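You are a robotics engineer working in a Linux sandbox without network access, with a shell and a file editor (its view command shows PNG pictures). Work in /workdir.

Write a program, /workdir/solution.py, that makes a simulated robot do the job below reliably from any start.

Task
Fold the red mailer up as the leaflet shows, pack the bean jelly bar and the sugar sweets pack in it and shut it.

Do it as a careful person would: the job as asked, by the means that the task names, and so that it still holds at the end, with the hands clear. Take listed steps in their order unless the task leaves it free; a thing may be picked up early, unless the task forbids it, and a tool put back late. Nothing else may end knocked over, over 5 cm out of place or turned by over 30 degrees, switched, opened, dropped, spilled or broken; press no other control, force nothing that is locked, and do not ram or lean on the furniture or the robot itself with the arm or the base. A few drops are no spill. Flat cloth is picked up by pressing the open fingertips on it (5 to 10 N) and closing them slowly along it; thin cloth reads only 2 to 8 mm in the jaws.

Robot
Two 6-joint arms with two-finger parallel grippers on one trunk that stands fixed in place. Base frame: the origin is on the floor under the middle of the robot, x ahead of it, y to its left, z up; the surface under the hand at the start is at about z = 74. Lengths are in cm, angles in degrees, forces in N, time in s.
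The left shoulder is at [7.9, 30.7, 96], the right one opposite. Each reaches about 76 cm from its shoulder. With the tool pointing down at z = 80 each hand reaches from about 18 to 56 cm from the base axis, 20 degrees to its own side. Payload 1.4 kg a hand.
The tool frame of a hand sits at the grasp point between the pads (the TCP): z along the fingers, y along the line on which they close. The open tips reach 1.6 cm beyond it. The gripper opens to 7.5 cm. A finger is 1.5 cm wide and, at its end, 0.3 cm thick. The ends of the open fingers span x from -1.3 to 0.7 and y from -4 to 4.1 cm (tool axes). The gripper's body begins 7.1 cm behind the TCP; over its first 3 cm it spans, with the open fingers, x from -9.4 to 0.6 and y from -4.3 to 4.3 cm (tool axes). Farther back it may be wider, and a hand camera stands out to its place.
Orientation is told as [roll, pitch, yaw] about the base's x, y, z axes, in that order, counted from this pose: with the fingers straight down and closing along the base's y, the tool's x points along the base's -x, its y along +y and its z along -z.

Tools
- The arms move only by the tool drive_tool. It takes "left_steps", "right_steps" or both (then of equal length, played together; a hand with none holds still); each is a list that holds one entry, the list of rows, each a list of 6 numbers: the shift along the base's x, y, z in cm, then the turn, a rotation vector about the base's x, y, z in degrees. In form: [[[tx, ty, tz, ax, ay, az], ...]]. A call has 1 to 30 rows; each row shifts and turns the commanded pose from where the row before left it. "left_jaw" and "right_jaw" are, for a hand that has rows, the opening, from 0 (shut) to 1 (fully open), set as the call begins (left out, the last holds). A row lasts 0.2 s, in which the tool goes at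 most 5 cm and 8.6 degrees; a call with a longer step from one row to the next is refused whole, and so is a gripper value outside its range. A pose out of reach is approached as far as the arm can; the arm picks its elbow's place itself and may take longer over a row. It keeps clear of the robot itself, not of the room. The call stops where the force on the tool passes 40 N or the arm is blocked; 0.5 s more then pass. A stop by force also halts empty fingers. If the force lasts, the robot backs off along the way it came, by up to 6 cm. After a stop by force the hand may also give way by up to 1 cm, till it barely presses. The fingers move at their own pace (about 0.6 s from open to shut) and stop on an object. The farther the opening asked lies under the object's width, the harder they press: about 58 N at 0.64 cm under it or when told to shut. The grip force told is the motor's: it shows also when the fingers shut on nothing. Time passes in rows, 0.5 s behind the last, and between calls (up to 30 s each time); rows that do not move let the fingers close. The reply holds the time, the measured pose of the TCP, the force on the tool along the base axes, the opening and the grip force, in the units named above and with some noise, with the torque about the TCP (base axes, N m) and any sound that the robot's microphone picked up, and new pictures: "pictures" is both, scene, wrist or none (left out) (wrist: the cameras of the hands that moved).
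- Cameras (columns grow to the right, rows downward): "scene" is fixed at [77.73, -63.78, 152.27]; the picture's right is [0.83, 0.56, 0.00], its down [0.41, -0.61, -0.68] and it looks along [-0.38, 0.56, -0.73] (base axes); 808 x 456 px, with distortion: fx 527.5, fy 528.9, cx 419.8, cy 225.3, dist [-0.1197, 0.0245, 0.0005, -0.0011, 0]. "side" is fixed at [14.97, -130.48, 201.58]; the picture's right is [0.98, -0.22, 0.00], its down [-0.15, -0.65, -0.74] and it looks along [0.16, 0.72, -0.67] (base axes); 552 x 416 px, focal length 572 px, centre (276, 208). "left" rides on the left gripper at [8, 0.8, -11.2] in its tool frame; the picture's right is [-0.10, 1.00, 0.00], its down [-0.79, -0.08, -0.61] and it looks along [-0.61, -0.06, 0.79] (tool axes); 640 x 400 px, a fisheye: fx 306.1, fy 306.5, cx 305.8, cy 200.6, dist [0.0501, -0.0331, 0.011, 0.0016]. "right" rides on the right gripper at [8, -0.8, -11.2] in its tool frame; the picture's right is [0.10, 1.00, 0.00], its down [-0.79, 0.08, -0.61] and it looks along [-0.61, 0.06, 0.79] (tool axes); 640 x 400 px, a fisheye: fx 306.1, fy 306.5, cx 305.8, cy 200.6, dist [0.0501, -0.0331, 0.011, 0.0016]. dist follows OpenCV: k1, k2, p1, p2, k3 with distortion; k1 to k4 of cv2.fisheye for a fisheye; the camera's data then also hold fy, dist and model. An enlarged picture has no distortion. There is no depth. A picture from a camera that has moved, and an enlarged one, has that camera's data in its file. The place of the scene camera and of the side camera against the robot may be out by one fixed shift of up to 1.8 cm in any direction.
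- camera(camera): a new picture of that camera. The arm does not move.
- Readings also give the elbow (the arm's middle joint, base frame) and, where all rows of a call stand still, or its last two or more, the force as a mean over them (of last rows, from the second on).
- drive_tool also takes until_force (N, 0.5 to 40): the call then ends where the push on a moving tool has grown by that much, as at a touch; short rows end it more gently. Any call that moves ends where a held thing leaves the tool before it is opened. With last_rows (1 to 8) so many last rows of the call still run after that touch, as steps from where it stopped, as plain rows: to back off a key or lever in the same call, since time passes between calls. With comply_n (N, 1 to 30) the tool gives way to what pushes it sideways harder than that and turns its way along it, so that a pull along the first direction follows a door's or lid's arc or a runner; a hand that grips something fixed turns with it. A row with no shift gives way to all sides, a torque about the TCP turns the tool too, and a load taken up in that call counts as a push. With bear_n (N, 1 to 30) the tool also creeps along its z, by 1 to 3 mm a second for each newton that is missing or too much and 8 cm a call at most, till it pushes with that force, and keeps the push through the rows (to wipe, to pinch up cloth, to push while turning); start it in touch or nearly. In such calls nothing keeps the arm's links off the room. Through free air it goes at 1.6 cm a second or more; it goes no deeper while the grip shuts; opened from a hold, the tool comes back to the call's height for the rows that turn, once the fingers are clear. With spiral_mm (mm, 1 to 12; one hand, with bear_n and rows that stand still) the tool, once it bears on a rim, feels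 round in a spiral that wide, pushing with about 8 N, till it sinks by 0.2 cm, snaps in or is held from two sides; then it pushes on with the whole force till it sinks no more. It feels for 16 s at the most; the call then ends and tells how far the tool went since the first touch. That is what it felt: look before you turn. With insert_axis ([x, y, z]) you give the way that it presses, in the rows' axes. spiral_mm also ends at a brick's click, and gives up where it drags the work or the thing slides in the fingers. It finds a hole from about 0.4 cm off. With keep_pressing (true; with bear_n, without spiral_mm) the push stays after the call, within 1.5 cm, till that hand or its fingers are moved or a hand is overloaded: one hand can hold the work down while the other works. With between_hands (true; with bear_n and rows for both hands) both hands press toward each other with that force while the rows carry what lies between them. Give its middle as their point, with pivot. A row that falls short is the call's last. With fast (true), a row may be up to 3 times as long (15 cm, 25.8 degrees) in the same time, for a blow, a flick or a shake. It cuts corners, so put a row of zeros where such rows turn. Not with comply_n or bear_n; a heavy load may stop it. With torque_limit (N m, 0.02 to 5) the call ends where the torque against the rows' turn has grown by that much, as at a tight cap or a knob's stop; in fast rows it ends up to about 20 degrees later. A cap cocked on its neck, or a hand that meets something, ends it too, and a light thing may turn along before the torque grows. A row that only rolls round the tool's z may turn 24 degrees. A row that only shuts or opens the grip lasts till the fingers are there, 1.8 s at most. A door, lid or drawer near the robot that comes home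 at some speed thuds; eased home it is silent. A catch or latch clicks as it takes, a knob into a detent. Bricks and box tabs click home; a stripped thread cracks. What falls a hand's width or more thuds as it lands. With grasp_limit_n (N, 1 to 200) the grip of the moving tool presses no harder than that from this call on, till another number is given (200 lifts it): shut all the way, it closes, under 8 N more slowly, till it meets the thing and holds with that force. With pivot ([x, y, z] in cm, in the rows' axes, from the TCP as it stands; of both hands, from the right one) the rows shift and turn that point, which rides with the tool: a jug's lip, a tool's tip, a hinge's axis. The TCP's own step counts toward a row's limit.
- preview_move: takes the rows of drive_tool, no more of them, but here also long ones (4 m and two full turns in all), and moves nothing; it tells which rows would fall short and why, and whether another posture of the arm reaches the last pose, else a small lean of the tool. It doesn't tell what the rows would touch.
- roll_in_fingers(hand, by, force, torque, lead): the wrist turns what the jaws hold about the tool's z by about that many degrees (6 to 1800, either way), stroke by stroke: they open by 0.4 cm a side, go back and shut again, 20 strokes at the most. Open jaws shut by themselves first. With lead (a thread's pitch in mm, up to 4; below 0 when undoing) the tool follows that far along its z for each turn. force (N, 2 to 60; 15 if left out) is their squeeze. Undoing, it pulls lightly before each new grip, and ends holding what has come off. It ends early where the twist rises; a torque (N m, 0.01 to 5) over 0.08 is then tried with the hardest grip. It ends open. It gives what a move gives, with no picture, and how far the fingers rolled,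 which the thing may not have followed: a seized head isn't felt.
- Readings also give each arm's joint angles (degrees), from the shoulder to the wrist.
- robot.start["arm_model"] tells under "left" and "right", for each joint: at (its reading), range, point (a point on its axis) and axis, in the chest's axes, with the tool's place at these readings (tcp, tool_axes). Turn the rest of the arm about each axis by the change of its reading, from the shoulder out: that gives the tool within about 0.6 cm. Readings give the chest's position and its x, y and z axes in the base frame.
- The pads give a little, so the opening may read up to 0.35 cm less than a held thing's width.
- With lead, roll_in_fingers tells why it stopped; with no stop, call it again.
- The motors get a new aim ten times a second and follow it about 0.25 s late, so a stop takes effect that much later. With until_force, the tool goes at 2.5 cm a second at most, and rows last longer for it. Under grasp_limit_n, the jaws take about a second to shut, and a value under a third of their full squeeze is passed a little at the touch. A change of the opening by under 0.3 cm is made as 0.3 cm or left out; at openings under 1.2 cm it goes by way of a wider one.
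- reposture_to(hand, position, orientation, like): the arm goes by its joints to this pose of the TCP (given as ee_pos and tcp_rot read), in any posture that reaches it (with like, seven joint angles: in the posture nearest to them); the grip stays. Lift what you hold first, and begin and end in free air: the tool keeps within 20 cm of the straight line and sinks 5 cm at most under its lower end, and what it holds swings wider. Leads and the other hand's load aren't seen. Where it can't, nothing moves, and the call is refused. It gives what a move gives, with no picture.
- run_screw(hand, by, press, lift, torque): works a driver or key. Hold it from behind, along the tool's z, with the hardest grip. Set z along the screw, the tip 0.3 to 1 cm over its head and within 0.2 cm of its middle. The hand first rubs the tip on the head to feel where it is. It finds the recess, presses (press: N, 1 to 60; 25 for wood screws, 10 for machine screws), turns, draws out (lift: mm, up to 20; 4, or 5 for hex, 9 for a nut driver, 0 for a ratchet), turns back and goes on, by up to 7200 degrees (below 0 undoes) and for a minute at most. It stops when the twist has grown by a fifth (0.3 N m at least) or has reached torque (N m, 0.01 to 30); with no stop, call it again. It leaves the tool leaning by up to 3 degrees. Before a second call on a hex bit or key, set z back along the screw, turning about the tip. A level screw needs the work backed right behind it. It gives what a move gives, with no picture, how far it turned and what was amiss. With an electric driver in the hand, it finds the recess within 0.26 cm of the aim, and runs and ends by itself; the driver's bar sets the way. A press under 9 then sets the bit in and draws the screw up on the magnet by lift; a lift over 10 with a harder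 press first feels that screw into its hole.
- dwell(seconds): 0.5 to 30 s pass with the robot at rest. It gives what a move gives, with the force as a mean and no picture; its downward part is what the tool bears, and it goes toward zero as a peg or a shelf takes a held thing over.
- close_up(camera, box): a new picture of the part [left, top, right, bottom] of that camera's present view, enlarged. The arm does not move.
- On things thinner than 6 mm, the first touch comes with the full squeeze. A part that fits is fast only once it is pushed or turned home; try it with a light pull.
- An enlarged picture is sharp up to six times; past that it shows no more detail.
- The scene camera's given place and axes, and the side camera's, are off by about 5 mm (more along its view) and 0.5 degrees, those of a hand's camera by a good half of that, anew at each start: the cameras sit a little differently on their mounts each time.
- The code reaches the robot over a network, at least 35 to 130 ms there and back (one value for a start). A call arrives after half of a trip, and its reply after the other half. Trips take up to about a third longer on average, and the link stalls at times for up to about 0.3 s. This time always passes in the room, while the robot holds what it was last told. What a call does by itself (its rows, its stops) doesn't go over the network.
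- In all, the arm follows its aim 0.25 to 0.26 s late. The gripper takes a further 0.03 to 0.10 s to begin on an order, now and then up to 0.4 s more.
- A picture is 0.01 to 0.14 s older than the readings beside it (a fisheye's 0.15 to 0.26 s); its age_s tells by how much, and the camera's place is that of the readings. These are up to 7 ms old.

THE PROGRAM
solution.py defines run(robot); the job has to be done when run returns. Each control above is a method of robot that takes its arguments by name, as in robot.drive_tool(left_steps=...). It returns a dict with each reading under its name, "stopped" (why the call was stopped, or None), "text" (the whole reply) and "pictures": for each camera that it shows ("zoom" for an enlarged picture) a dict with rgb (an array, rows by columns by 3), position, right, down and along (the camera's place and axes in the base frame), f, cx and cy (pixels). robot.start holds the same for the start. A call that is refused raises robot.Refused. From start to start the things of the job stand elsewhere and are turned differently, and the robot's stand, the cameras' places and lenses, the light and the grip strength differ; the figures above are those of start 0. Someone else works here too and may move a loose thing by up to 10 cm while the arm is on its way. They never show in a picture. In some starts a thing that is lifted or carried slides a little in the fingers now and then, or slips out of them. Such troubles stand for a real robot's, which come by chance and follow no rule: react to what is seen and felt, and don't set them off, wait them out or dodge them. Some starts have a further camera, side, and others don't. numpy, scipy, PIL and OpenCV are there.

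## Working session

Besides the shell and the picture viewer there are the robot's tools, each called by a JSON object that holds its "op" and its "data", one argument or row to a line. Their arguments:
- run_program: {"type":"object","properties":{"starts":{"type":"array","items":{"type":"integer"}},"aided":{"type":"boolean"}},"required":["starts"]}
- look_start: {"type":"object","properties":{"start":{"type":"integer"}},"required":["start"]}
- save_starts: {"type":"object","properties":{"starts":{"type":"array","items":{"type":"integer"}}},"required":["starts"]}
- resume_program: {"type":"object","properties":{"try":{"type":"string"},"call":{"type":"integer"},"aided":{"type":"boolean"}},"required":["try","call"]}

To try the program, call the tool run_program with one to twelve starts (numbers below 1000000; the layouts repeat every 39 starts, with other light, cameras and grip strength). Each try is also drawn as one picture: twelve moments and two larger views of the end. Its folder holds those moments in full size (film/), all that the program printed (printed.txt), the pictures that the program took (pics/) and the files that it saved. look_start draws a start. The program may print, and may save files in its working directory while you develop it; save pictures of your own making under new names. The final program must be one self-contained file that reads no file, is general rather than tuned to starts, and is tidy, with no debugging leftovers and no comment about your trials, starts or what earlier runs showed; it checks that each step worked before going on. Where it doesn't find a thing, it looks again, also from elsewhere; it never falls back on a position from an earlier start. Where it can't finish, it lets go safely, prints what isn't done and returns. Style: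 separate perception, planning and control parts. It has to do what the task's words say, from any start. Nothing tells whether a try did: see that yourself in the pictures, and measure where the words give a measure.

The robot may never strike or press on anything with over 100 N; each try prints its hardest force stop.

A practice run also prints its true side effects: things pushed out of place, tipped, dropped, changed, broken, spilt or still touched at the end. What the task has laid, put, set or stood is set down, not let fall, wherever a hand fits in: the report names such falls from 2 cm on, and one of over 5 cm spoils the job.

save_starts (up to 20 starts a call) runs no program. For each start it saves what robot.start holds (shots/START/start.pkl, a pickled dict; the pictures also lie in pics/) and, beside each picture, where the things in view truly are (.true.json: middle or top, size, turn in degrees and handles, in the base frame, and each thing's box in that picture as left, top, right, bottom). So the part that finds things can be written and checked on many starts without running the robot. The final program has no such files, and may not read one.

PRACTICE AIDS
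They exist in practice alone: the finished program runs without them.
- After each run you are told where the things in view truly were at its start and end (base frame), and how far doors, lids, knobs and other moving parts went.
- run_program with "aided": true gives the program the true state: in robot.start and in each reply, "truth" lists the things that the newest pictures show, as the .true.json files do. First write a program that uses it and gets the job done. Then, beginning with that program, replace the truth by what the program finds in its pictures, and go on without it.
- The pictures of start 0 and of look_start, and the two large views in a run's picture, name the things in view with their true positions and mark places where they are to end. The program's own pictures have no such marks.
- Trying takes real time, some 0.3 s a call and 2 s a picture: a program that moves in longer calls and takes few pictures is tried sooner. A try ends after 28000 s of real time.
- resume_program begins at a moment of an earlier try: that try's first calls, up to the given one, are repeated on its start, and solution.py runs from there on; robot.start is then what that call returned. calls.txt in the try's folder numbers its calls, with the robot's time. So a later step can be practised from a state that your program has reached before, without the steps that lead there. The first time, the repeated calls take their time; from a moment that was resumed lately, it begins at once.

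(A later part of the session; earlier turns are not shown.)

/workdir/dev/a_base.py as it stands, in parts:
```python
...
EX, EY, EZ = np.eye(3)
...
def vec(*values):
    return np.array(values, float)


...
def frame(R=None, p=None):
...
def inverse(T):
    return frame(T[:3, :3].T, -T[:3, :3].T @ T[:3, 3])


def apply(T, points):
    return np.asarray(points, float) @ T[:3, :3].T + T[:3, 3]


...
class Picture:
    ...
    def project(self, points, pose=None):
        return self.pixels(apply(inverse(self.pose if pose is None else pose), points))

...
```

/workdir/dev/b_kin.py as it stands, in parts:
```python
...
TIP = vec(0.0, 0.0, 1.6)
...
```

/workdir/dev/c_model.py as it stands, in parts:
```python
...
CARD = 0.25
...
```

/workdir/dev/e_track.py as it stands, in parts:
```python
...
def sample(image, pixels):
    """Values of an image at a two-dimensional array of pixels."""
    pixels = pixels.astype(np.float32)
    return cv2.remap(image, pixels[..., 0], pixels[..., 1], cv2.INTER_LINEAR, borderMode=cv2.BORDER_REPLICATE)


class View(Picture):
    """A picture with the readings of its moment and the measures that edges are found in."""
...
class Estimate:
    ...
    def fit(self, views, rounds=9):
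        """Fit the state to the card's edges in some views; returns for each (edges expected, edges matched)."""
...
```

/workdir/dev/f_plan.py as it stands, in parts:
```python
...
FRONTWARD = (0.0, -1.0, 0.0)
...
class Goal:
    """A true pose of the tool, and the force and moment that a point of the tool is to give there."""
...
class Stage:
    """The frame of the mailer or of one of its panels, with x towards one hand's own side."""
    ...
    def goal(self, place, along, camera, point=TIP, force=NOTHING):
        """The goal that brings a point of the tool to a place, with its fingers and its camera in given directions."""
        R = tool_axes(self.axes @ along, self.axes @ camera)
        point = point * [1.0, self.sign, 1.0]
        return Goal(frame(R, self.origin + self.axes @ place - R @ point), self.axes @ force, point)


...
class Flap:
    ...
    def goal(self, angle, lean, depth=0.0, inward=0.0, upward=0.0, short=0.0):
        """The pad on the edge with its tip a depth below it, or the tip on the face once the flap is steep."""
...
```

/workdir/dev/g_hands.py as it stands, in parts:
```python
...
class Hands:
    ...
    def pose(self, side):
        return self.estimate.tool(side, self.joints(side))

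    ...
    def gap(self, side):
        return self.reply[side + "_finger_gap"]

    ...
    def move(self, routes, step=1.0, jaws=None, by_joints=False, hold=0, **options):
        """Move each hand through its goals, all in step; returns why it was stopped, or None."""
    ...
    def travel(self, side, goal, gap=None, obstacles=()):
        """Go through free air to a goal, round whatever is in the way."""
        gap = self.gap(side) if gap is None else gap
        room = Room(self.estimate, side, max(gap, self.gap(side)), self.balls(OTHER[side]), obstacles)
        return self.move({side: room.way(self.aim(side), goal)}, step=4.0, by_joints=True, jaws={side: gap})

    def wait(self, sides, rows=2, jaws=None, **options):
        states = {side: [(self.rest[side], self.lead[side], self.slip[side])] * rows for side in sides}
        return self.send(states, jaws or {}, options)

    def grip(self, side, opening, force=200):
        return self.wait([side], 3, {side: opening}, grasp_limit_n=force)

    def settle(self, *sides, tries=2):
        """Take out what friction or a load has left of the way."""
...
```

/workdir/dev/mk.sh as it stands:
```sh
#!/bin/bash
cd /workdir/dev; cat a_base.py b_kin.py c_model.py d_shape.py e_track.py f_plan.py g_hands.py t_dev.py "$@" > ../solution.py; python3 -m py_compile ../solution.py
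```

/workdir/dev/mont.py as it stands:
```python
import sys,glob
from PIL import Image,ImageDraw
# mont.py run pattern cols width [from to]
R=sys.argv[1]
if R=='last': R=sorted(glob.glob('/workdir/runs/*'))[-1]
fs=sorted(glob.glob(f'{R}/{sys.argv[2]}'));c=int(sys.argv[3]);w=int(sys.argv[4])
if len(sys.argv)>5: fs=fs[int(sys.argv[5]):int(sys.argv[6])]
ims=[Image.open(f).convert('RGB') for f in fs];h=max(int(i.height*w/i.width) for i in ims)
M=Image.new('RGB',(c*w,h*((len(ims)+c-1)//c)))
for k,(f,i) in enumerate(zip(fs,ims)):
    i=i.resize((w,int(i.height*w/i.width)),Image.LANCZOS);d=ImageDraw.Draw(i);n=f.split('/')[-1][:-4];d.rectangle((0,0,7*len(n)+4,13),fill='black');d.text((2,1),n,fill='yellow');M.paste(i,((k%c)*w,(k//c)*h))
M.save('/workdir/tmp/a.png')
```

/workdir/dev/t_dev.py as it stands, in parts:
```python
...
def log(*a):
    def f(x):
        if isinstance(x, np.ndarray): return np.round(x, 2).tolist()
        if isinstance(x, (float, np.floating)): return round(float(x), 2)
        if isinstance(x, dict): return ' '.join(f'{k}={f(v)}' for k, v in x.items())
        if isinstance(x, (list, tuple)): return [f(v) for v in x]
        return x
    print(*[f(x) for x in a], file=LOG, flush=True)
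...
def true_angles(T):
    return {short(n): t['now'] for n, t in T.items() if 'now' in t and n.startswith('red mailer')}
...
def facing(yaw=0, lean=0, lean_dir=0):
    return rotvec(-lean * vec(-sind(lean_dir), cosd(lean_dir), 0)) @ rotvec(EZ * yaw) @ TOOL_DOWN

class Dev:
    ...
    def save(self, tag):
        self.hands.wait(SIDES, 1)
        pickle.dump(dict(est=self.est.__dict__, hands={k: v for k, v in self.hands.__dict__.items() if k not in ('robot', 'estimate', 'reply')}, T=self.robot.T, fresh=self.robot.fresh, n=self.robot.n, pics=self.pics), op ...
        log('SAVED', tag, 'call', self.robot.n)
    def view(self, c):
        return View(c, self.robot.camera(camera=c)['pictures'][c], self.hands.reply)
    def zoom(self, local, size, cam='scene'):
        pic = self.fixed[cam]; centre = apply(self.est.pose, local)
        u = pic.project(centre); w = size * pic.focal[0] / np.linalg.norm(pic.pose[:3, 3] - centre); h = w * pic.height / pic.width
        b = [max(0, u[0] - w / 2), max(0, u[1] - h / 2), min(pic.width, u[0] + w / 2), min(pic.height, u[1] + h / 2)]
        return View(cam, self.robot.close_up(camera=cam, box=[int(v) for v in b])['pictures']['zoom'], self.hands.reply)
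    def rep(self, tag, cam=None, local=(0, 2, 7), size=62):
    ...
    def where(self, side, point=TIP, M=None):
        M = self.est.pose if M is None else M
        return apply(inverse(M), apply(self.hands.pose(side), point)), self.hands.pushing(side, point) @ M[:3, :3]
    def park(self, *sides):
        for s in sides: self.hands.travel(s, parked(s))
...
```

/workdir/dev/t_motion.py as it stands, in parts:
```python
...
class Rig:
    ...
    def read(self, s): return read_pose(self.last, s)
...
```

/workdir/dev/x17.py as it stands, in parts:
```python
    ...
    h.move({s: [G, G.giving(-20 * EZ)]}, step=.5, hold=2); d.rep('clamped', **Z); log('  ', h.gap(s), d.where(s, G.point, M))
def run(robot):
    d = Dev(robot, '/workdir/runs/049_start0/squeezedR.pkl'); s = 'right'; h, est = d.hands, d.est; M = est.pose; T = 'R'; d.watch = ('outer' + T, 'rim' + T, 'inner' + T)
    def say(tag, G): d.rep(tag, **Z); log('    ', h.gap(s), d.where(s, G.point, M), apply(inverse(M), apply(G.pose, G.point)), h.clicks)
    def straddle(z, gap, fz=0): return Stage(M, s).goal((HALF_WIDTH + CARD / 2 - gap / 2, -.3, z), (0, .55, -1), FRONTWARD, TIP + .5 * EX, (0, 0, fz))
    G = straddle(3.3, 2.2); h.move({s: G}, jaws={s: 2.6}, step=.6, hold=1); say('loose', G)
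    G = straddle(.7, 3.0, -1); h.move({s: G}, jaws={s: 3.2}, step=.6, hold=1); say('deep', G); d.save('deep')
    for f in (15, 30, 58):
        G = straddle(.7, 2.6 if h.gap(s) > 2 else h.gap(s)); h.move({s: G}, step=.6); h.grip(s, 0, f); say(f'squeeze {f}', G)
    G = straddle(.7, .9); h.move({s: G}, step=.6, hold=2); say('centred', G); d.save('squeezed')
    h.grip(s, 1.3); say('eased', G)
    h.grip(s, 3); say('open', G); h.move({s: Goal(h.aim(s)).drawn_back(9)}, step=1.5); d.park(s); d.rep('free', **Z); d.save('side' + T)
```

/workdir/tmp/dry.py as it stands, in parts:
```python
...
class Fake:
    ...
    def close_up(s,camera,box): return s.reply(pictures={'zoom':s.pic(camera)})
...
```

{"op": "resume_program", "data": {
  "try": "049_start0",
  "call": 312,
  "aided": true
}}

```text
start 0: the program ran to its end; ended at 687 s after 28 calls; force stops 0; side effects: gift is still touched; gift left front ear is still touched; gift left back ear is still touched; gift left side is still touched; picture: runs/050_start0/film.png
truly, at the start (base frame, cm): red mailer middle [33.7, -12.4, 74.1], turned -80.0 degrees; bean jelly bar middle [48.9, 19.3, 74.9], turned 72.0 degrees; red mailer inside top [34.1, -12.3, 74.3], turned -80.0 degrees; sugar sweets pack middle [55.3, -33.0, 74.9], turned 94.0 degrees; red mailer right inner wall middle [37.3, -33.0, 74.1], turned to 0.0 degrees (shut 90.0, open 0.0); red mailer right front ear middle [26.5, -27.4, 74.1], turned to -0.0 degrees (shut 90.0, open 0.0); red mailer right wall top middle [36.7, -29.6, 74.1], turned to 0.0 degrees (shut 90.0, open 0.0); red mailer right outer wall middle [36.1, -26.2, 74.1], turned to 0.0 degrees (shut 90.0, open 0.0); red mailer left inner wall middle [30.0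, 8.2, 74.1], turned to 0.0 degrees (shut 90.0, open 0.0); red mailer left wall top middle [30.6, 4.8, 74.1], turned to 0.0 degrees (shut 90.0, open 0.0); red mailer right back ear middle [45.5, -24.0, 74.1], turned to 0.0 degrees (shut 90.0, open 0.0); red mailer left outer wall middle [31.2, 1.4, 74.1], turned to 0.0 degrees (shut 90.0, open 0.0); red mailer left back ear middle [40.9, 2.5, 74.1], turned to 0.0 degrees (shut 90.0, open 0.0); red mailer front wall middle [24.0, -14.1, 74.1], turned to 0.0 degrees (shut 90.0, open 0.0)
truly, at the end (base frame, cm): red mailer middle [40.4, -0.6, 74.1], turned -86.0 degrees; bean jelly bar middle [51.7, 27.9, 74.9], turned 86.0 degrees; red mailer inside top [40.8, -0.6, 74.3], turned -86.0 degrees; sugar sweets pack middle [55.3, -33.0, 74.9], turned 94.0 degrees; red mailer left outer wall middle [39.5, 13.3, 74.2], turned to 0.0 degrees (shut 90.0, open 0.0); red mailer left back ear middle [43.6, 10.2, 77.4], turned to 86.7 degrees (shut 90.0, open 0.0); red mailer left front ear middle [35.8, 9.8, 77.4], turned to 86.0 degrees (shut 90.0, open 0.0); red mailer left wall top middle [39.3, 16.8, 74.2], turned to -0.0 degrees (shut 90.0, open 0.0); red mailer left inner wall middle [39.1, 20.2, 74.2], turned to 0.1 degrees (shut 90.0, open 0.0); red mailer left lid wing middle [46.0, 11.8, 87.1], turned to 1.3 degrees (shut 90.0, open 0.0); red mailer back wall middle [47.2, -0.2, 77.3], turned to 86.2 degrees (shut 90.0, open 0.0); red mailer front wall middle [33.5, -1.1, 77.3], turned to 86.0 degrees (shut 90.0, open 0.0); red mailer lid middle [46.8, -0.2, 86.9], turned to 9.4 degrees (shut 90.0, open 0.0); red mailer right inner wall middle [41.0, -10.8, 77.6], turned to 109.2 degrees (shut 90.0, open 0.0); red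 mailer right back ear middle [44.9, -10.9, 77.4], turned to 89.6 degrees (shut 90.0, open 0.0); red mailer right outer wall middle [41.0, -11.5, 77.3], turned to 89.9 degrees (shut 90.0, open 0.0)
truly, parts that move: red mailer right inner wall turns from 90 (shut) to 0 (open) degrees: 0 at the start, 0 to 110.8 on the way, 109.2 at the end; red mailer right front ear turns from 90 (shut) to 0 (open) degrees: -0 at the start, -0 to 90.4 on the way, 89.6 at the end; red mailer right wall top turns from 90 (shut) to 0 (open) degrees: 0 at the start, 0 to 99.4 on the way, 69.3 at the end; red mailer right outer wall turns from 90 (shut) to 0 (open) degrees: 0 at the start, 0 to 90.4 on the way, 89.9 at the end; red mailer left inner wall turns from 90 (shut) to 0 (open) degrees: 0 at the start, 0 to 0.1 on the way, 0.1 at the end; red mailer left wall top turns from 90 (shut) to 0 (open) degrees: 0 at the start, 0 to 0 on the way, -0 at the end; red mailer right back ear turns from 90 (shut) to 0 (open) degrees: 0 at the start, 0 to 90 on the way, 89.6 at the end; red mailer left outer wall turns from 90 (shut) to 0 (open) degrees: 0 at the start, 0 to 0.1 on the way, 0 at the end
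```

```bash
cd /workdir; cat runs/050_start0/log.txt
```

```text
[314] loose: [40.4, -0.7, 74.0, 3.7, 0.0] front=86.1 back=86.5 lid=9.4 front_earR=89.5 back_earR=89.5 outerR=88.9 rimR=92.6 innerR=65.6 front_earL=85.9 back_earL=86.7
     2.59 [[9.7, -1.45, 2.66], [0.84, 1.2, 1.3]] [9.86, -0.3, 3.3] 0
[316] deep: [40.4, -0.7, 74.0, 3.8, 0.0] rimR=94.9 innerR=63.8
     3.21 [[9.39, -0.48, 0.69], [0.48, -0.19, 0.79]] [9.46, -0.3, 0.7] 0
SAVED deep call 317
[320] squeeze 15: [40.4, -0.7, 74.0, 3.8, 0.0] rimR=86.3 innerR=79.1
     2.46 [[9.79, -0.41, 0.64], [0.06, -0.11, 1.09]] [9.65, -0.3, 0.7] 0
[323] squeeze 30: [40.4, -0.6, 74.0, 3.8, 0.0] rimR=69.4 innerR=110.6
     0.92 [[10.35, -0.46, 0.66], [-0.85, 0.1, 0.33]] [9.65, -0.3, 0.7] 0
[326] squeeze 58: [40.4, -0.6, 74.0, 3.6, 0.0] 
     0.84 [[10.48, -0.41, 0.62], [-0.05, 0.52, -1.2]] [10.5, -0.3, 0.7] 0
[328] centred: [40.4, -0.6, 74.0, 3.7, 0.0] 
     0.84 [[10.49, -0.41, 0.62], [-0.05, 0.51, -1.2]] [10.5, -0.3, 0.7] 0
SAVED squeezed call 329
[331] eased: [40.4, -0.6, 74.0, 3.7, 0.0] 
     1.27 [[10.52, -0.4, 0.61], [0.08, 0.38, -0.47]] [10.5, -0.3, 0.7] 0
[333] open: [40.4, -0.6, 74.0, 3.7, 0.0] 
     2.97 [[10.62, -0.55, 0.51], [0.21, -0.03, 1.49]] [10.5, -0.3, 0.7] 0
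[339] free (unseen ['rimR']): [40.3, -0.6, 74.0, 3.6, 0.0] 
SAVED sideR call 340
```

```bash
cd /workdir; python3 - <<'E'
s=open('/workdir/dev/x16.py').read()
s=s[:s.index('def run(robot)')]
s+='''def run(robot):
    d = Dev(robot, '/workdir/runs/050_start0/squeezed.pkl'); s = 'right'; h, est = d.hands, d.est; M = est.pose; T = 'R'; d.watch = ('outer' + T, 'rim' + T, 'inner' + T)
    def say(tag, G): d.rep(tag, **Z); log('    ', h.gap(s), d.where(s, G.point, M), apply(inverse(M), apply(G.pose, G.point)), h.clicks, true_angles(d.robot.T)['rimR'], true_angles(d.robot.T)['innerR'])
    def tip(x, z, fz=0): return Stage(M, s).goal((x, -.3, z), (0, .45, -1), FRONTWARD, TIP + .5 * EX, (0, 0, fz))
    h.grip(s, 2.5); G = tip(10.4, 7.8); h.move({s: [tip(10.5, 1.), tip(10.5, 7.8)]}, step=1.5); h.move({s: G}, jaws={s: 0}, hold=4); h.settle(s); say('above', G)
    for f in (4, 9, 14, 20, 27):
        G = tip(10.35, 6.7, -f); h.move({s: G}, step=.5, hold=2); say(f'press {f}', G)
    h.move({s: [tip(10.35, 6.7), tip(10.35, 10)]}, step=1.5); d.park(s); d.rep('free', **Z); d.save('side' + T)
    d.zoom((10, 0, 3), 22, 'scene'); d.zoom((10, 0, 3), 22, 'side')
'''
open('/workdir/dev/x17.py','w').write(s)
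E
dev/mk.sh x17.py
```

```text
(no output)
```

{"op": "resume_program", "data": {
  "try": "050_start0",
  "call": 329,
  "aided": true
}}

```text
start 0: the program ran to its end; ended at 702 s after 25 calls; force stops 0; side effects: gift is still touched; gift left front ear is still touched; gift left back ear is still touched; gift left side is still touched; picture: runs/051_start0/film.png
truly, at the start (base frame, cm): red mailer middle [33.7, -12.4, 74.1], turned -80.0 degrees; bean jelly bar middle [48.9, 19.3, 74.9], turned 72.0 degrees; red mailer inside top [34.1, -12.3, 74.3], turned -80.0 degrees; sugar sweets pack middle [55.3, -33.0, 74.9], turned 94.0 degrees; red mailer right inner wall middle [37.3, -33.0, 74.1], turned to 0.0 degrees (shut 90.0, open 0.0); red mailer right front ear middle [26.5, -27.4, 74.1], turned to -0.0 degrees (shut 90.0, open 0.0); red mailer right wall top middle [36.7, -29.6, 74.1], turned to 0.0 degrees (shut 90.0, open 0.0); red mailer right outer wall middle [36.1, -26.2, 74.1], turned to 0.0 degrees (shut 90.0, open 0.0); red mailer left inner wall middle [30.0, 8.2, 74.1], turned to 0.0 degrees (shut 90.0, open 0.0); red mailer left wall top middle [30.6, 4.8, 74.1], turned to 0.0 degrees (shut 90.0, open 0.0); red mailer right back ear middle [45.5, -24.0, 74.1], turned to 0.0 degrees (shut 90.0, open 0.0); red mailer left outer wall middle [31.2, 1.4, 74.1], turned to 0.0 degrees (shut 90.0, open 0.0); red mailer left back ear middle [40.9, 2.5, 74.1], turned to 0.0 degrees (shut 90.0, open 0.0); red mailer front wall middle [24.0, -14.1, 74.1], turned to 0.0 degrees (shut 90.0, open 0.0)
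truly, at the end (base frame, cm): red mailer middle [40.4, -0.7, 74.1], turned -86.0 degrees; bean jelly bar middle [51.7, 27.9, 74.9], turned 86.0 degrees; red mailer inside top [40.8, -0.6, 74.3], turned -86.0 degrees; sugar sweets pack middle [55.3, -33.0, 74.9], turned 94.0 degrees; red mailer left outer wall middle [39.5, 13.3, 74.2], turned to 0.0 degrees (shut 90.0, open 0.0); red mailer left back ear middle [43.6, 10.2, 77.4], turned to 86.7 degrees (shut 90.0, open 0.0); red mailer left front ear middle [35.8, 9.8, 77.4], turned to 85.9 degrees (shut 90.0, open 0.0); red mailer left wall top middle [39.3, 16.8, 74.2], turned to -0.0 degrees (shut 90.0, open 0.0); red mailer left inner wall middle [39.1, 20.2, 74.2], turned to 0.1 degrees (shut 90.0, open 0.0); red mailer back wall middle [47.2, -0.2, 77.3], turned to 86.2 degrees (shut 90.0, open 0.0); red mailer left lid wing middle [46.2, 11.8, 87.1], turned to 1.3 degrees (shut 90.0, open 0.0); red mailer front wall middle [33.5, -1.1, 77.3], turned to 86.0 degrees (shut 90.0, open 0.0); red mailer lid middle [47.0, -0.2, 86.9], turned to 7.0 degrees (shut 90.0, open 0.0); red mailer right inner wall middle [41.0, -10.7, 77.6], turned to 108.9 degrees (shut 90.0, open 0.0); red mailer right back ear middle [44.9, -10.9, 77.4], turned to 89.6 degrees (shut 90.0, open 0.0); red mailer right outer wall middle [41.0, -11.5, 77.3], turned to 89.8 degrees (shut 90.0, open 0.0)
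truly, parts that move: red mailer right inner wall turns from 90 (shut) to 0 (open) degrees: 0 at the start, 0 to 110.8 on the way, 108.9 at the end; red mailer right front ear turns from 90 (shut) to 0 (open) degrees: -0 at the start, -0 to 89.9 on the way, 89.6 at the end; red mailer right wall top turns from 90 (shut) to 0 (open) degrees: 0 at the start, 0 to 94.9 on the way, 69.5 at the end; red mailer right outer wall turns from 90 (shut) to 0 (open) degrees: 0 at the start, 0 to 90.3 on the way, 89.8 at the end; red mailer left inner wall turns from 90 (shut) to 0 (open) degrees: 0 at the start, 0 to 0.1 on the way, 0.1 at the end; red mailer left wall top turns from 90 (shut) to 0 (open) degrees: 0 at the start, 0 to 0 on the way, -0 at the end; red mailer right back ear turns from 90 (shut) to 0 (open) degrees: 0 at the start, 0 to 89.6 on the way, 89.6 at the end; red mailer left outer wall turns from 90 (shut) to 0 (open) degrees: 0 at the start, 0 to 0.1 on the way, 0 at the end
```

```bash
cd /workdir; cat runs/051_start0/log.txt; python3 dev/mont.py last 'pics/*zoom.png' 3 520 -3 99
```

```text
[335] above: [40.4, -0.6, 74.0, 3.7, 0.0] front=86.0 back=86.2 lid=9.4 front_earR=89.6 back_earR=89.6 outerR=89.9 rimR=69.4 innerR=109.2 front_earL=86.0 back_earL=86.8
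     0.0 [[10.26, -0.11, 8.1], [-0.02, 0.66, -3.01]] [10.4, -0.3, 7.8] 0 69.4 109.2
[337] press 4: [40.4, -0.6, 74.0, 3.7, 0.0] 
     0.0 [[10.51, -0.61, 6.97], [-0.4, 1.24, -7.47]] [10.35, -0.3, 6.7] 0 69.5 109.0
[339] press 9: [40.4, -0.6, 74.0, 3.7, 0.0] 
     0.0 [[10.57, -0.64, 6.96], [-0.44, 1.02, -11.85]] [10.35, -0.3, 6.7] 0 69.5 109.0
[341] press 14: [40.4, -0.6, 74.0, 3.7, 0.0] 
     0.0 [[10.64, -0.64, 6.94], [-0.49, 1.03, -17.3]] [10.35, -0.3, 6.7] 0 69.6 108.9
[343] press 20: [40.4, -0.6, 74.0, 3.7, 0.0] 
     0.0 [[10.68, -0.77, 6.76], [-0.38, 0.76, -22.52]] [10.35, -0.3, 6.7] 0 69.6 108.8
[345] press 27: [40.4, -0.6, 74.0, 3.7, 0.0] 
     0.0 [[10.89, -1.12, 6.37], [-0.18, 0.12, -27.28]] [10.35, -0.3, 6.7] 0 69.6 108.8
[351] free (unseen ['rimR']): [40.3, -0.7, 74.0, 3.5, 0.0] lid=7.0
SAVED sideR call 352
```

View /workdir/tmp/a.png

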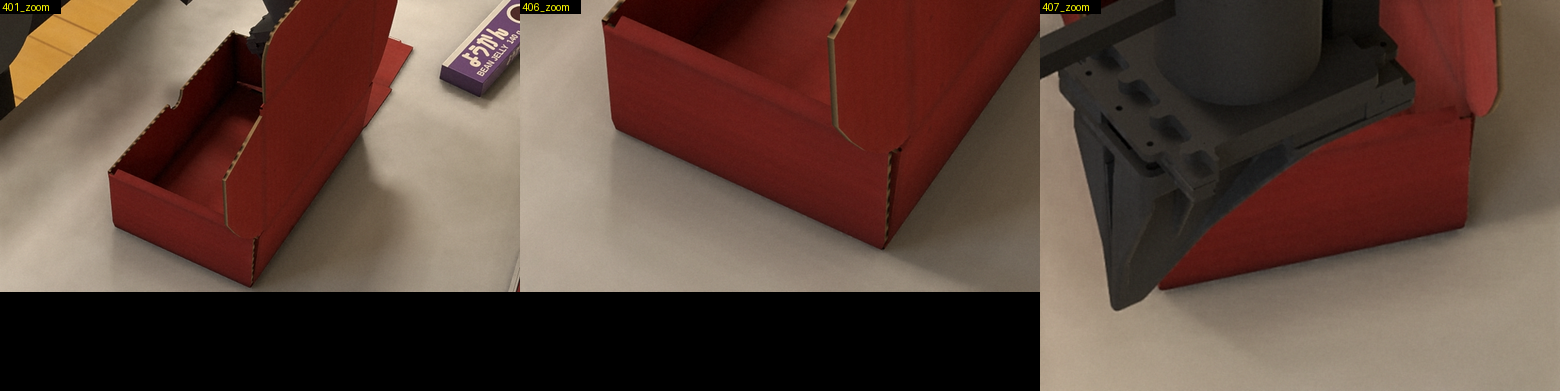

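```bash
cd /workdir; python3 - <<'E'
from PIL import Image
import glob
im=Image.open('shots/0/pics/000_scene.png') if glob.glob('shots/0/pics/000_scene.png') else None
print(glob.glob('shots/0/*'),glob.glob('shots/0/pics/*'))
print(sorted(glob.glob('runs/00[1-6]*/pics/*zoom.png'))[:12])
E
```

```text
['shots/0/start.pkl', 'shots/0/pics'] ['shots/0/pics/000_scene.png', 'shots/0/pics/000_left.json', 'shots/0/pics/000_left.png', 'shots/0/pics/000_side.true.json', 'shots/0/pics/000_scene.json', 'shots/0/pics/000_scene.true.json', 'shots/0/pics/000_right.true.json', 'shots/0/pics/000_right.png', 'shots/0/pics/000_left.true.json', 'shots/0/pics/000_side.json', 'shots/0/pics/000_right.json', 'shots/0/pics/000_side.png']
['runs/003_start3/pics/001_zoom.png', 'runs/003_start3/pics/002_zoom.png', 'runs/003_start3/pics/003_zoom.png', 'runs/003_start3/pics/004_zoom.png', 'runs/003_start3/pics/005_zoom.png', 'runs/004_start3/pics/042_zoom.png', 'runs/004_start3/pics/043_zoom.png', 'runs/004_start3/pics/044_zoom.png', 'runs/004_start3/pics/045_zoom.png', 'runs/004_start3/pics/046_zoom.png', 'runs/006_start12/pics/004_zoom.png', 'runs/006_start12/pics/005_zoom.png']
```

```bash
cd /workdir; cat dev/a_base.py | sed -n 1,151p; cat dev/lib.py; python3 dev/mont.py runs/003_start3 'pics/*zoom.png' 3 520
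```

```text
import numpy as np
import cv2
from scipy.spatial.transform import Rotation

# ----------------------------------------------------------------------------
# Geometry helpers
# ----------------------------------------------------------------------------
EX, EY, EZ = np.eye(3)
TOOL_DOWN = np.diag([-1.0, 1.0, -1.0])
SIDES = ("left", "right")


def vec(*values):
    return np.array(values, float)


def unit(v):
    v = np.asarray(v, float)
    return v / max(np.linalg.norm(v), 1e-12)


def cosd(a):
    return np.cos(np.radians(a))


def sind(a):
    return np.sin(np.radians(a))


def wrap(a):
    return (a + 180.0) % 360.0 - 180.0


def heading(v):
    return float(np.degrees(np.arctan2(v[1], v[0])))


def rotvec(v):
    """Rotation matrix of a rotation vector in degrees."""
    return cv2.Rodrigues(np.radians(np.asarray(v, float)))[0]


def turn_of(R):
    """Rotation vector in degrees of a rotation matrix."""
    return Rotation.from_matrix(R).as_rotvec(degrees=True)


def frame(R=None, p=None):
    T = np.eye(4)
    if R is not None:
        T[:3, :3] = R
    if p is not None:
        T[:3, 3] = p
    return T


def inverse(T):
    return frame(T[:3, :3].T, -T[:3, :3].T @ T[:3, 3])


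def apply(T, points):
    return np.asarray(points, float) @ T[:3, :3].T + T[:3, 3]


def turn_about(point, turn):
    """Rigid motion that turns about an axis through a point."""
    R = rotvec(turn)
    return frame(R, point - R @ point)


def flat_pose(x, y, z, yaw):
    return frame(rotvec(EZ * yaw), (x, y, z))


def tool_axes(along, across):
    """Tool orientation with the fingers along one direction and x as near as can be to another."""
    z = unit(along)
    x = unit(across - z * np.dot(across, z))
    return np.column_stack([x, np.cross(z, x), z])


def blend(A, B, s):
    """The pose a share s of the way from A to B."""
    R = rotvec(turn_of(B[:3, :3] @ A[:3, :3].T) * s) @ A[:3, :3]
    return frame(R, A[:3, 3] + (B[:3, 3] - A[:3, 3]) * s)


def read_pose(reply, side):
    R = Rotation.from_euler("xyz", reply[side + "_tcp_rot"], degrees=True).as_matrix()
    return frame(R @ TOOL_DOWN, reply[side + "_ee_pos"])


# ----------------------------------------------------------------------------
# Cameras
# ----------------------------------------------------------------------------
class Picture:
    """A picture with its lens and its pose (columns: right, down, along)."""

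    def __init__(self, data):
        self.rgb = np.ascontiguousarray(data["rgb"])
        self.height, self.width = self.rgb.shape[:2]
        R = np.column_stack([data["right"], data["down"], data["along"]])
        u, _, vt = np.linalg.svd(R)
        self.pose = frame(u @ vt, data["position"])
        self.focal = vec(data["f"], data.get("fy", data["f"]))
        self.centre = vec(data["cx"], data["cy"])
        self.model = data.get("model")
        self.dist = np.asarray(data.get("dist", np.zeros(5)), float)

    def pixels(self, local):
        """Pixels of points given in the camera's own axes."""
        x, y, z = local[..., 0], local[..., 1], local[..., 2]
        k = self.dist
        if self.model == "fisheye":
            r = np.hypot(x, y) + 1e-9
            t = np.minimum(np.arctan2(r, z), 1.6)
            t2 = t * t
            s = t * (1 + t2 * (k[0] + t2 * (k[1] + t2 * (k[2] + t2 * k[3])))) / r
            a, b = x * s, y * s
        else:
            z = np.maximum(z, 1e-3)
            a, b = x / z, y / z
            r2 = np.minimum(a * a + b * b, 1.5)
            s = 1 + r2 * (k[0] + r2 * (k[1] + r2 * k[4]))
            a, b = (a * s + 2 * k[2] * a * b + k[3] * (r2 + 2 * a * a),
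                    b * s + k[2] * (r2 + 2 * b * b) + 2 * k[3] * a * b)
        return np.stack([a, b], -1) * self.focal + self.centre

    def project(self, points, pose=None):
        return self.pixels(apply(inverse(self.pose if pose is None else pose), points))

    def rays(self, pixels):
        """Unit rays of pixels, in the camera's own axes."""
        q = (np.asarray(pixels, float).reshape(-1, 2) - self.centre) / self.focal
        k = self.dist
        if self.model == "fisheye":
            r = np.linalg.norm(q, axis=1) + 1e-9
            t = r.copy()
            for _ in range(8):
                t2 = t * t
                t = r / (1 + t2 * (k[0] + t2 * (k[1] + t2 * (k[2] + t2 * k[3]))))
            return np.column_stack([q * (np.sin(t) / r)[:, None], np.cos(t)])
        flat = cv2.undistortPoints(q.reshape(-1, 1, 2), np.eye(3), k).reshape(-1, 2)
        d = np.column_stack([flat, np.ones(len(flat))])
        return d / np.linalg.norm(d, axis=1)[:, None]

    def on_level(self, pixels, z):
        """Where the rays of pixels meet the level plane at height z."""
        d = self.rays(pixels) @ self.pose[:3, :3].T
        eye = self.pose[:3, 3]
        return eye + d * ((z - eye[2]) / np.minimum(d[:, 2], -1e-3))[:, None]
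import glob,json,pickle,sys,time
sys.path.insert(0,'/workdir/dev')
from PIL import Image
import os
for _f in ['a_base','b_kin','c_model','d_shape','e_track']: exec(compile(open(f'/workdir/dev/{_f}.py').read(),_f,'exec'))
np.set_printoptions(suppress=True,linewidth=200,precision=2)
def truth_of(s):
    T={}
    for f in glob.glob(f'/workdir/shots/{s}/pics/*.true.json'):
        for t in json.load(open(f))['things']: T[t['name']]=t
    return T
def draw(view,est,scale=1.5,marks=True):
    im=cv2.resize(view.rgb,None,fx=scale,fy=scale,interpolation=cv2.INTER_CUBIC)
    e=Edges(view,est.eye(view),est.frames(),est.screening_balls(view));o=e.search(np.full(len(e.points),3.0))
    for u,d in zip(e.pixels,o):
        cv2.circle(im,tuple(np.round(((u+.5)*scale-.5)*16).astype(int)),20,(0,255,0) if abs(d)<1.3 else (0,120,255),-1,cv2.LINE_AA,4)
    return im
def sheet(ims,cols,w=None,name='/workdir/tmp/a.png'):
    w=w or ims[0].shape[1]; ims=[cv2.resize(i,(w,int(i.shape[0]*w/i.shape[1])),interpolation=cv2.INTER_AREA) for i in ims];h=max(i.shape[0] for i in ims)
    M=np.zeros((h*((len(ims)+cols-1)//cols),w*cols,3),np.uint8)
    for k,i in enumerate(ims): M[(k//cols)*h:(k//cols)*h+i.shape[0],(k%cols)*w:(k%cols+1)*w]=i
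    Image.fromarray(M).save(name)
```

View /workdir/tmp/a.png

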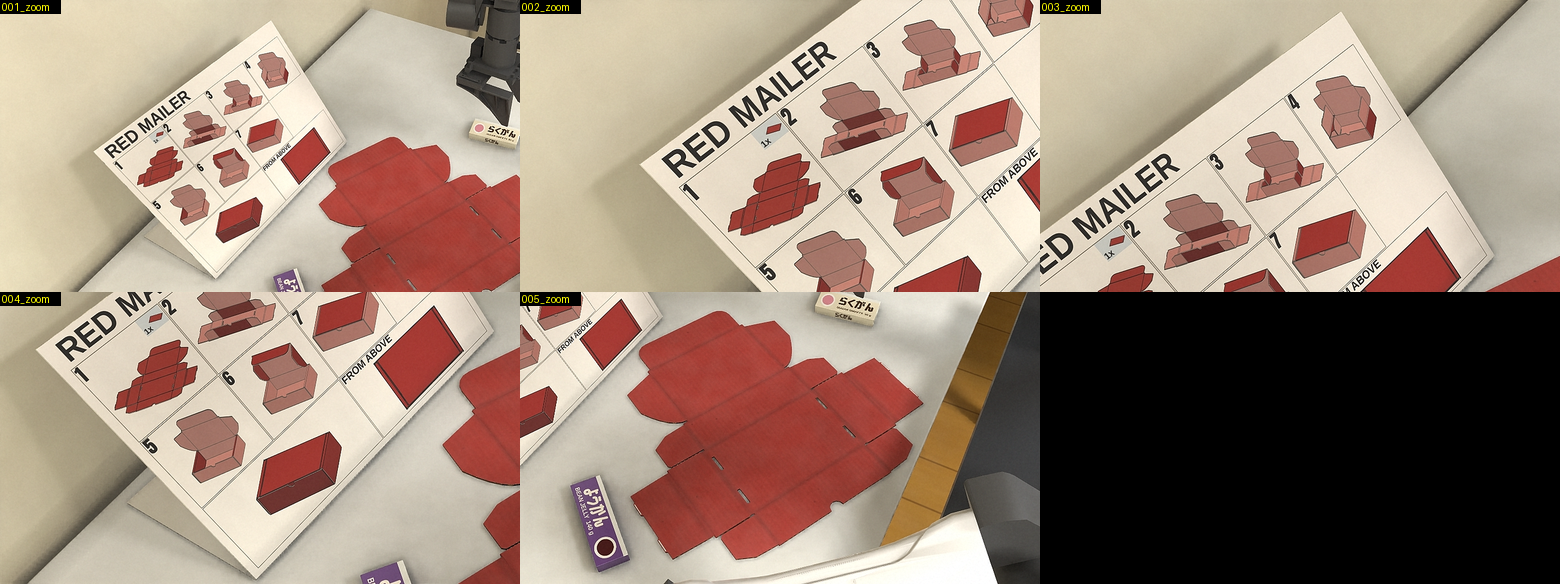

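```bash
cd /workdir; cat dev/e_track.py; cat runs/003_start3/pics/005_zoom.json | head -c 600; ls runs/004_start3/pics | head -40
```

```text
# ----------------------------------------------------------------------------
# Perception: one estimate holds the errors of the arms and cameras and the
# state of the mailer, and is fitted to the card's edges in the pictures
# ----------------------------------------------------------------------------
ARM_DOUBT = np.r_[[4.0] * 6, [1.5] * 3, [0.6] * 2, [0.3] * 3, [0.25] * 3]
FIXED_DOUBT = np.r_[[0.5] * 3, [1.0] * 3]
TUNE_AT = {"left": slice(0, 17), "right": slice(17, 34), "scene": slice(34, 40), "side": slice(40, 46)}
TUNES = 46
STATES = TUNES + 6 + len(HINGES)
HINGE_AT = {name: TUNES + 6 + k for k, name in enumerate(HINGES)}
SHAKE = np.r_[[0.2] * 3, [0.1] * 3]
NAMES = list(PANELS)


def lineage(name):
    return [] if name == "floor" else lineage(PANELS[name].parent) + [name]


def edge_marks(spacing=0.6):
    """Points along the cut edges and creases: panel number, place, outward normal."""
    marks = []
    for k, panel in enumerate(PANELS.values()):
        for a, b in zip(panel.outline, np.roll(panel.outline, -1, 0)):
            count = max(1, int(round(np.linalg.norm(b - a) / spacing)))
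            t = unit(b - a)
            marks += [[k, *(a + (b - a) * (i + 0.5) / count), t[1], -t[0]] for i in range(count)]
    marks = np.array(marks)
    level = np.zeros((len(marks), 1))
    return marks[:, 0].astype(int), np.hstack([marks[:, 1:3], level + CARD / 2]), np.hstack([marks[:, 3:], level])


MARK_PANEL, MARK_POINT, MARK_NORMAL = edge_marks()
CARRIED_BY = np.array([[hinge in lineage(name) for hinge in HINGES] for name in NAMES])


def sample(image, pixels):
    """Values of an image at a two-dimensional array of pixels."""
    pixels = pixels.astype(np.float32)
    return cv2.remap(image, pixels[..., 0], pixels[..., 1], cv2.INTER_LINEAR, borderMode=cv2.BORDER_REPLICATE)


class View(Picture):
    """A picture with the readings of its moment and the measures that edges are found in."""

    def __init__(self, camera, data, reply):
        super().__init__(data)
        self.camera = camera
        self.joints = {side: read_joints(reply, side) for side in SIDES}
        self.gaps = {side: reply[side + "_finger_gap"] for side in SIDES}
        if camera in SIDES:
            self.mount = inverse(read_pose(reply, camera)) @ self.pose
        smooth = cv2.GaussianBlur(self.rgb.astype(np.float32), (0, 0), 0.7)
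        red, green = smooth[..., 0], smooth[..., 1]
        self.redness = (red - green) / (red + green + 12.0)
        self.shade = np.log(smooth + 8.0)


class Estimate:
    def __init__(self):
        self.tune = np.zeros(TUNES)
        self.pose = np.eye(4)
        self.angles = dict.fromkeys(HINGES, 0.0)
        self.cov = np.diag(np.r_[ARM_DOUBT, ARM_DOUBT, FIXED_DOUBT, FIXED_DOUBT, np.full(STATES - TUNES, 0.01)] ** 2)

    # -- the arms and cameras as they truly stand
    def footing(self, side, tune):
        t = tune[TUNE_AT[side]]
        return frame(None, t[6:9]) @ turn_about(vec(35.0, 0.0, 74.0), vec(t[9], t[10], 0.0))

    def tool(self, side, joints, tune=None):
        tune = self.tune if tune is None else tune
        return self.footing(side, tune) @ forward(side, joints + tune[TUNE_AT[side]][:6])[0]

    def joints_for(self, side, tool):
        """The joint readings at which the tool truly has this pose, and their slack."""
        q, slack = backward(side, inverse(self.footing(side, self.tune)) @ tool)
        q = q - self.tune[TUNE_AT[side]][:6]
        return q, min(slack, backward(side, forward(side, q)[0])[1], q[2] - FOREARM_BEND - 10.0)

    def eye(self, view, tune=None):
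        tune = self.tune if tune is None else tune
        t = tune[TUNE_AT[view.camera]][-6:]
        given = view.mount if view.camera in SIDES else view.pose
        pose = frame(rotvec(t[:3]) @ given[:3, :3], given[:3, 3] + t[3:])
        return self.tool(view.camera, view.joints[view.camera], tune) @ pose if view.camera in SIDES else pose

    def screening_balls(self, view):
        balls = []
        for side in SIDES:
            own = robot_balls(side, self.tool(side, view.joints[side]), view.gaps[side])
            balls.append(own[:HAND.stop - 5] if side == view.camera else own)
        return np.vstack(balls)

    # -- the mailer
    def frames(self, **changes):
        return panel_frames(self.pose, {**self.angles, **changes})

    def loosen(self, shift=0.0, yaw=0.0, lift=0.0, **hinges):
        """Admit that the mailer may have moved by so much since it was last seen."""
        extra = np.zeros(STATES)
        extra[TUNES:TUNES + 6] = shift, shift, lift, 4.0 * lift, 4.0 * lift, yaw
        for name, doubt in hinges.items():
            extra[HINGE_AT[name]] = doubt
        self.cov = self.cov + np.diag(extra ** 2)

    def moved(self, step):
        """Pose and hinge angles after a step of the state."""
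        pose = frame(rotvec(step[TUNES + 3:TUNES + 6]) @ self.pose[:3, :3], self.pose[:3, 3] + step[TUNES:TUNES + 3])
        return pose, {name: angle + step[HINGE_AT[name]] for name, angle in self.angles.items()}

    def eye_twists(self, view, tune):
        """Turn (radians) and shift of a camera for a unit of each of its errors."""
        eye = self.eye(view, tune)
        twists = np.zeros((6, TUNES))
        for k in range(TUNES)[TUNE_AT[view.camera]]:
            D = (self.eye(view, tune + 0.01 * np.eye(TUNES)[k]) @ inverse(eye) - np.eye(4)) / 0.01
            twists[:, k] = D[2, 1], D[0, 2], D[1, 0], *D[:3, 3]
        return twists

    def fit(self, views, rounds=9):
        """Fit the state to the card's edges in some views; returns for each (edges expected, edges matched)."""
        size = STATES + 6 * len(views)
        prior = np.zeros((size, size))
        prior[:STATES, :STATES] = np.linalg.inv(self.cov)
        prior[STATES:, STATES:] = np.diag(np.tile(SHAKE, len(views)) ** -2.0)
        spread = np.linalg.inv(prior)
        twists = [self.eye_twists(view, self.tune) for view in views]
        screens = [self.screening_balls(view) for view in views]
        x = np.zeros(size)
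        for turn in range(rounds):
            pose, angles = self.moved(x)
            frames = panel_frames(pose, angles)
            rows, offsets, widths, owners = [], [], [], []
            for k, view in enumerate(views):
                own = slice(STATES + 6 * k, STATES + 6 * k + 6)
                eye = self.eye(view, self.tune + x[:TUNES])
                eye = frame(rotvec(x[own][:3]) @ eye[:3, :3], eye[:3, 3] + x[own][3:])
                edges = Edges(view, eye, frames, screens[k])
                J = np.zeros((len(edges.points), size))
                J[:, :TUNES] = -edges.wrench @ twists[k]
                J[:, TUNES:STATES] = edges.mailer_slopes(frames)
                J[:, own] = -edges.slopes_about(eye[:3, 3])
                doubt = np.sqrt(np.sum((J @ spread) * J, axis=1))
                width = np.clip(2.5 * doubt, 3.0, 60.0) * 0.62 ** turn + 2.5
                rows.append(J), widths.append(width), offsets.append(edges.search(width))
                owners.append(np.full(len(J), k))
            J, offset, width, owner = (np.concatenate(part) for part in (rows, offsets, widths, owners))
            found = np.isfinite(offset)
            offset = np.nan_to_num(offset)
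            step = np.zeros(size)
            for _ in range(6):
                weight = found / (1 + ((offset - J @ step) / (0.3 * width)) ** 2) ** 2 / (0.4 * width) ** 2
                information = prior + J.T @ (J * weight[:, None])
                step = np.linalg.solve(information, J.T @ (weight * offset) - prior @ x)
            x += step
        matched = found & (np.abs(offset - J @ step) < 1.3)
        self.pose, self.angles = self.moved(x)
        self.tune = self.tune + x[:TUNES]
        self.cov = np.linalg.inv(information)[:STATES, :STATES]
        return [(int(np.sum(owner == k)), int(np.sum(matched & (owner == k)))) for k in range(len(views))]


class Edges:
    """The card's edges that a camera should see, for one state of the mailer."""

    def __init__(self, view, eye, frames, screens):
        self.view = view
        stack = np.array([frames[name] for name in NAMES])[MARK_PANEL]
        middle = np.einsum("nij,nj->ni", stack[:, :3, :3], MARK_POINT) + stack[:, :3, 3]
        outward = np.einsum("nij,nj->ni", stack[:, :3, :3], MARK_NORMAL)
        face, origin = stack[:, :3, 2], eye[:3, 3]
        reach = np.linalg.norm(middle - origin, axis=1)
        rays = (middle - origin) / reach[:, None]
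        across = np.cross(rays, np.cross(outward, face))
        across /= np.linalg.norm(across, axis=1)[:, None] + 1e-9
        across *= np.sign(np.sum(across * outward, axis=1))[:, None]
        points = middle + face * (CARD / 2 * np.sign(np.sum(across * face, axis=1)))[:, None]
        pixels = view.project(points, eye)
        keep = ((pixels > 5).all(1) & (pixels < [view.width - 6, view.height - 6]).all(1)
                & (rays @ eye[:3, 2] > 0.3))
        keep[keep] = ~hidden_by_robot(origin, rays[keep], reach[keep], screens, 0.3)
        index = np.flatnonzero(keep)
        probe = np.maximum(4.0 * reach[index] / view.focal[0], 0.45)[:, None] * across[index]
        inner = middle[index] - 0.1 * outward[index] - origin
        outer = points[index] + probe - origin
        both = np.vstack([inner, outer])
        first, depth = cast_on_card(origin, both / np.linalg.norm(both, axis=1)[:, None], frames)
        seen = first[:len(index)] == MARK_PANEL[index]
        index = index[seen & (first[len(index):] < 0)]
        self.panel, self.points, self.pixels = MARK_PANEL[index], points[index], pixels[index]
        slope = np.stack([view.project(self.points + 0.01 * axis, eye) - self.pixels for axis in np.eye(3)], 2) / 0.01
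        along = np.einsum("nij,nj->ni", slope, np.cross(outward, face)[index])
        normal = np.column_stack([along[:, 1], -along[:, 0]]) / (np.linalg.norm(along, axis=1)[:, None] + 1e-9)
        self.normal = normal * np.sign(np.einsum("ni,nij,nj->n", normal, slope, across[index]))[:, None]
        push = np.einsum("ni,nij->nj", self.normal, slope)
        self.wrench = np.hstack([np.cross(self.points, push), push])

    def slopes_about(self, centre):
        """Pixels that each edge moves for a degree about each axis through a point, and for a cm along it."""
        push = self.wrench[:, 3:]
        return np.hstack([np.radians(np.cross(self.points - centre, push)), push])

    def mailer_slopes(self, frames):
        whole = self.slopes_about(frames["floor"][:3, 3])
        columns = [whole[:, 3:], whole[:, :3]]
        for k, name in enumerate(HINGES):
            axis, point = frames[name][:3, :3] @ PANELS[name].axis, apply(frames[name], PANELS[name].point)
            turn = np.radians(self.wrench @ np.r_[axis, np.cross(point, axis)])
            columns.append((turn * CARRIED_BY[self.panel, k])[:, None])
        return np.hstack(columns)

    def search(self, width):
        """How far along its normal each edge lies in the picture (nan: not found)."""
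        if not len(width):
            return np.zeros(0)
        half = np.ceil(width.max()) + 3.0
        s = np.arange(-half, half + 0.1, 0.5)
        lines = self.pixels[:, None] + s[None, :, None] * self.normal[:, None]
        red, shade = sample(self.view.redness, lines), sample(self.view.shade, lines)
        inside, outside = red[:, :-12], red[:, 12:]
        brighter = shade[:, 12:, 1] - shade[:, :-12, 1]
        likely = (inside > 0.25) & (inside - outside > 0.17) & (brighter > 0.1)
        steep = shade[:, 7:-5, 1] - shade[:, 5:-7, 1] + red[:, 5:-7] - red[:, 7:-5]
        s = s[6:-6]
        score = steep * likely * np.exp(-0.5 * (s / width[:, None]) ** 2) * (np.abs(s) <= width[:, None])
        best = np.clip(score.argmax(1), 1, len(s) - 2)
        rows = np.arange(len(best))
        a, b, c = (steep[rows, best + k] for k in (-1, 0, 1))
        fine = np.clip(0.25 * (a - c) / np.minimum(a - 2 * b + c, -1e-6), -0.25, 0.25)
        return np.where(score.max(1) > 0.03, s[best] + fine, np.nan)
{"position": [19.72, 53.73, 160.6], "right": [-0.8934, -0.4493, 0.0], "down": [-0.3542, 0.7042, -0.6154], "along": [0.2765, -0.5498, -0.7882], "f": 1030.8, "cx": 366.2, "cy": 173.0, "age_s": 0.021}000_left.json
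000_left.png
000_right.json
000_right.png
000_scene.json
000_scene.png
000_side.json
000_side.png
039_right.json
039_right.png
039_scene.json
039_scene.png
040_right.json
040_right.png
040_scene.json
040_scene.png
041_right.json
041_right.png
041_scene.json
041_scene.png
042_zoom.json
042_zoom.png
043_zoom.json
043_zoom.png
044_zoom.json
044_zoom.png
045_zoom.json
045_zoom.png
046_zoom.json
046_zoom.png
```

```bash
cd /workdir; python3 - <<'E'
s=open('/workdir/dev/x16.py').read()
s=s[:s.index('def run(robot)')]
s+='''def look(robot):
    d = Dev(robot, '/workdir/runs/019_start0/flat.pkl'); s = 'right'; h, est = d.hands, d.est; M = est.pose
    for k, target in enumerate(((10.3, -3, 0), (23.5, -3, 0))):
        p = apply(M, target); R = facing(-20, 30, 180)
        eye = p + vec(0, 0, 21); G = Goal(frame(R, eye - R @ vec(8, -.8, -11.2)))
        h.travel(s, G); h.wait([s], 4); v = d.view(s); log(est.fit([v])); u = v.project(p, est.eye(v))
        z = View(s, d.robot.close_up(camera=s, box=[int(u[0] - 110), int(u[1] - 70), int(u[0] + 110), int(u[1] + 70)])['pictures']['zoom'], h.reply)
        log(est.fit([z, v]))
        xs, ys = np.meshgrid(np.arange(-5, 5, .0125) + target[0], np.arange(-4, 4, .0125) + target[1])
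        px = z.project(apply(est.pose, np.stack([xs, ys, 0 * xs + CARD], -1)), est.eye(z))
        im = sample(z.rgb, px)
        for g in np.arange(-4, 5):
            c = int((np.round(target[0]) + g - xs[0, 0]) / .0125); im[:30, c] = 255; cv2.putText(im, str(int(np.round(target[0]) + g)), (c + 3, 25), 0, .5, (255, 255, 255))
        cv2.imwrite(f'ortho{k}.png', im[..., ::-1])
def run(robot):
    if robot.start['t'] < 300: return look(robot)
    d = Dev(robot, '/workdir/runs/050_start0/squeezed.pkl'); s = 'right'; h, est = d.hands, d.est; M = est.pose; T = 'R'; d.watch = ('outer' + T, 'rim' + T, 'inner' + T)
    def say(tag, G): d.rep(tag, **Z); log('    ', h.gap(s), d.where(s, G.point, M), apply(inverse(M), apply(G.pose, G.point)), h.clicks, true_angles(d.robot.T)['rimR'], true_angles(d.robot.T)['innerR'])
    def tip(x, z, fz=0): return Stage(M, s).goal((x, -.3, z), (0, .55, -1), FRONTWARD, TIP + .5 * EX, (0, 0, fz))
    G = tip(10.5, .7)
    for f in (58, 20, 10, 5): h.grip(s, 0, f); say(f'grip {f}', G)
    for f, p in ((8, 20), (15, 28), (30, 28)):
        h.grip(s, 2); G = tip(10.5, 3); h.move({s: G}, step=1, hold=1); h.grip(s, 0, f); say(f'grip {f}', G)
        for q in (p / 2, p):
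            G = tip(10.5, 2.7, -q); h.move({s: G}, step=.5, hold=2); say(f'push {q}', G)
        h.move({s: Goal(h.pose(s))})
    h.grip(s, 2.5); say('open', G)
'''
open('/workdir/dev/x17.py','w').write(s)
E
dev/mk.sh x17.py
```

```text
(no output)
```

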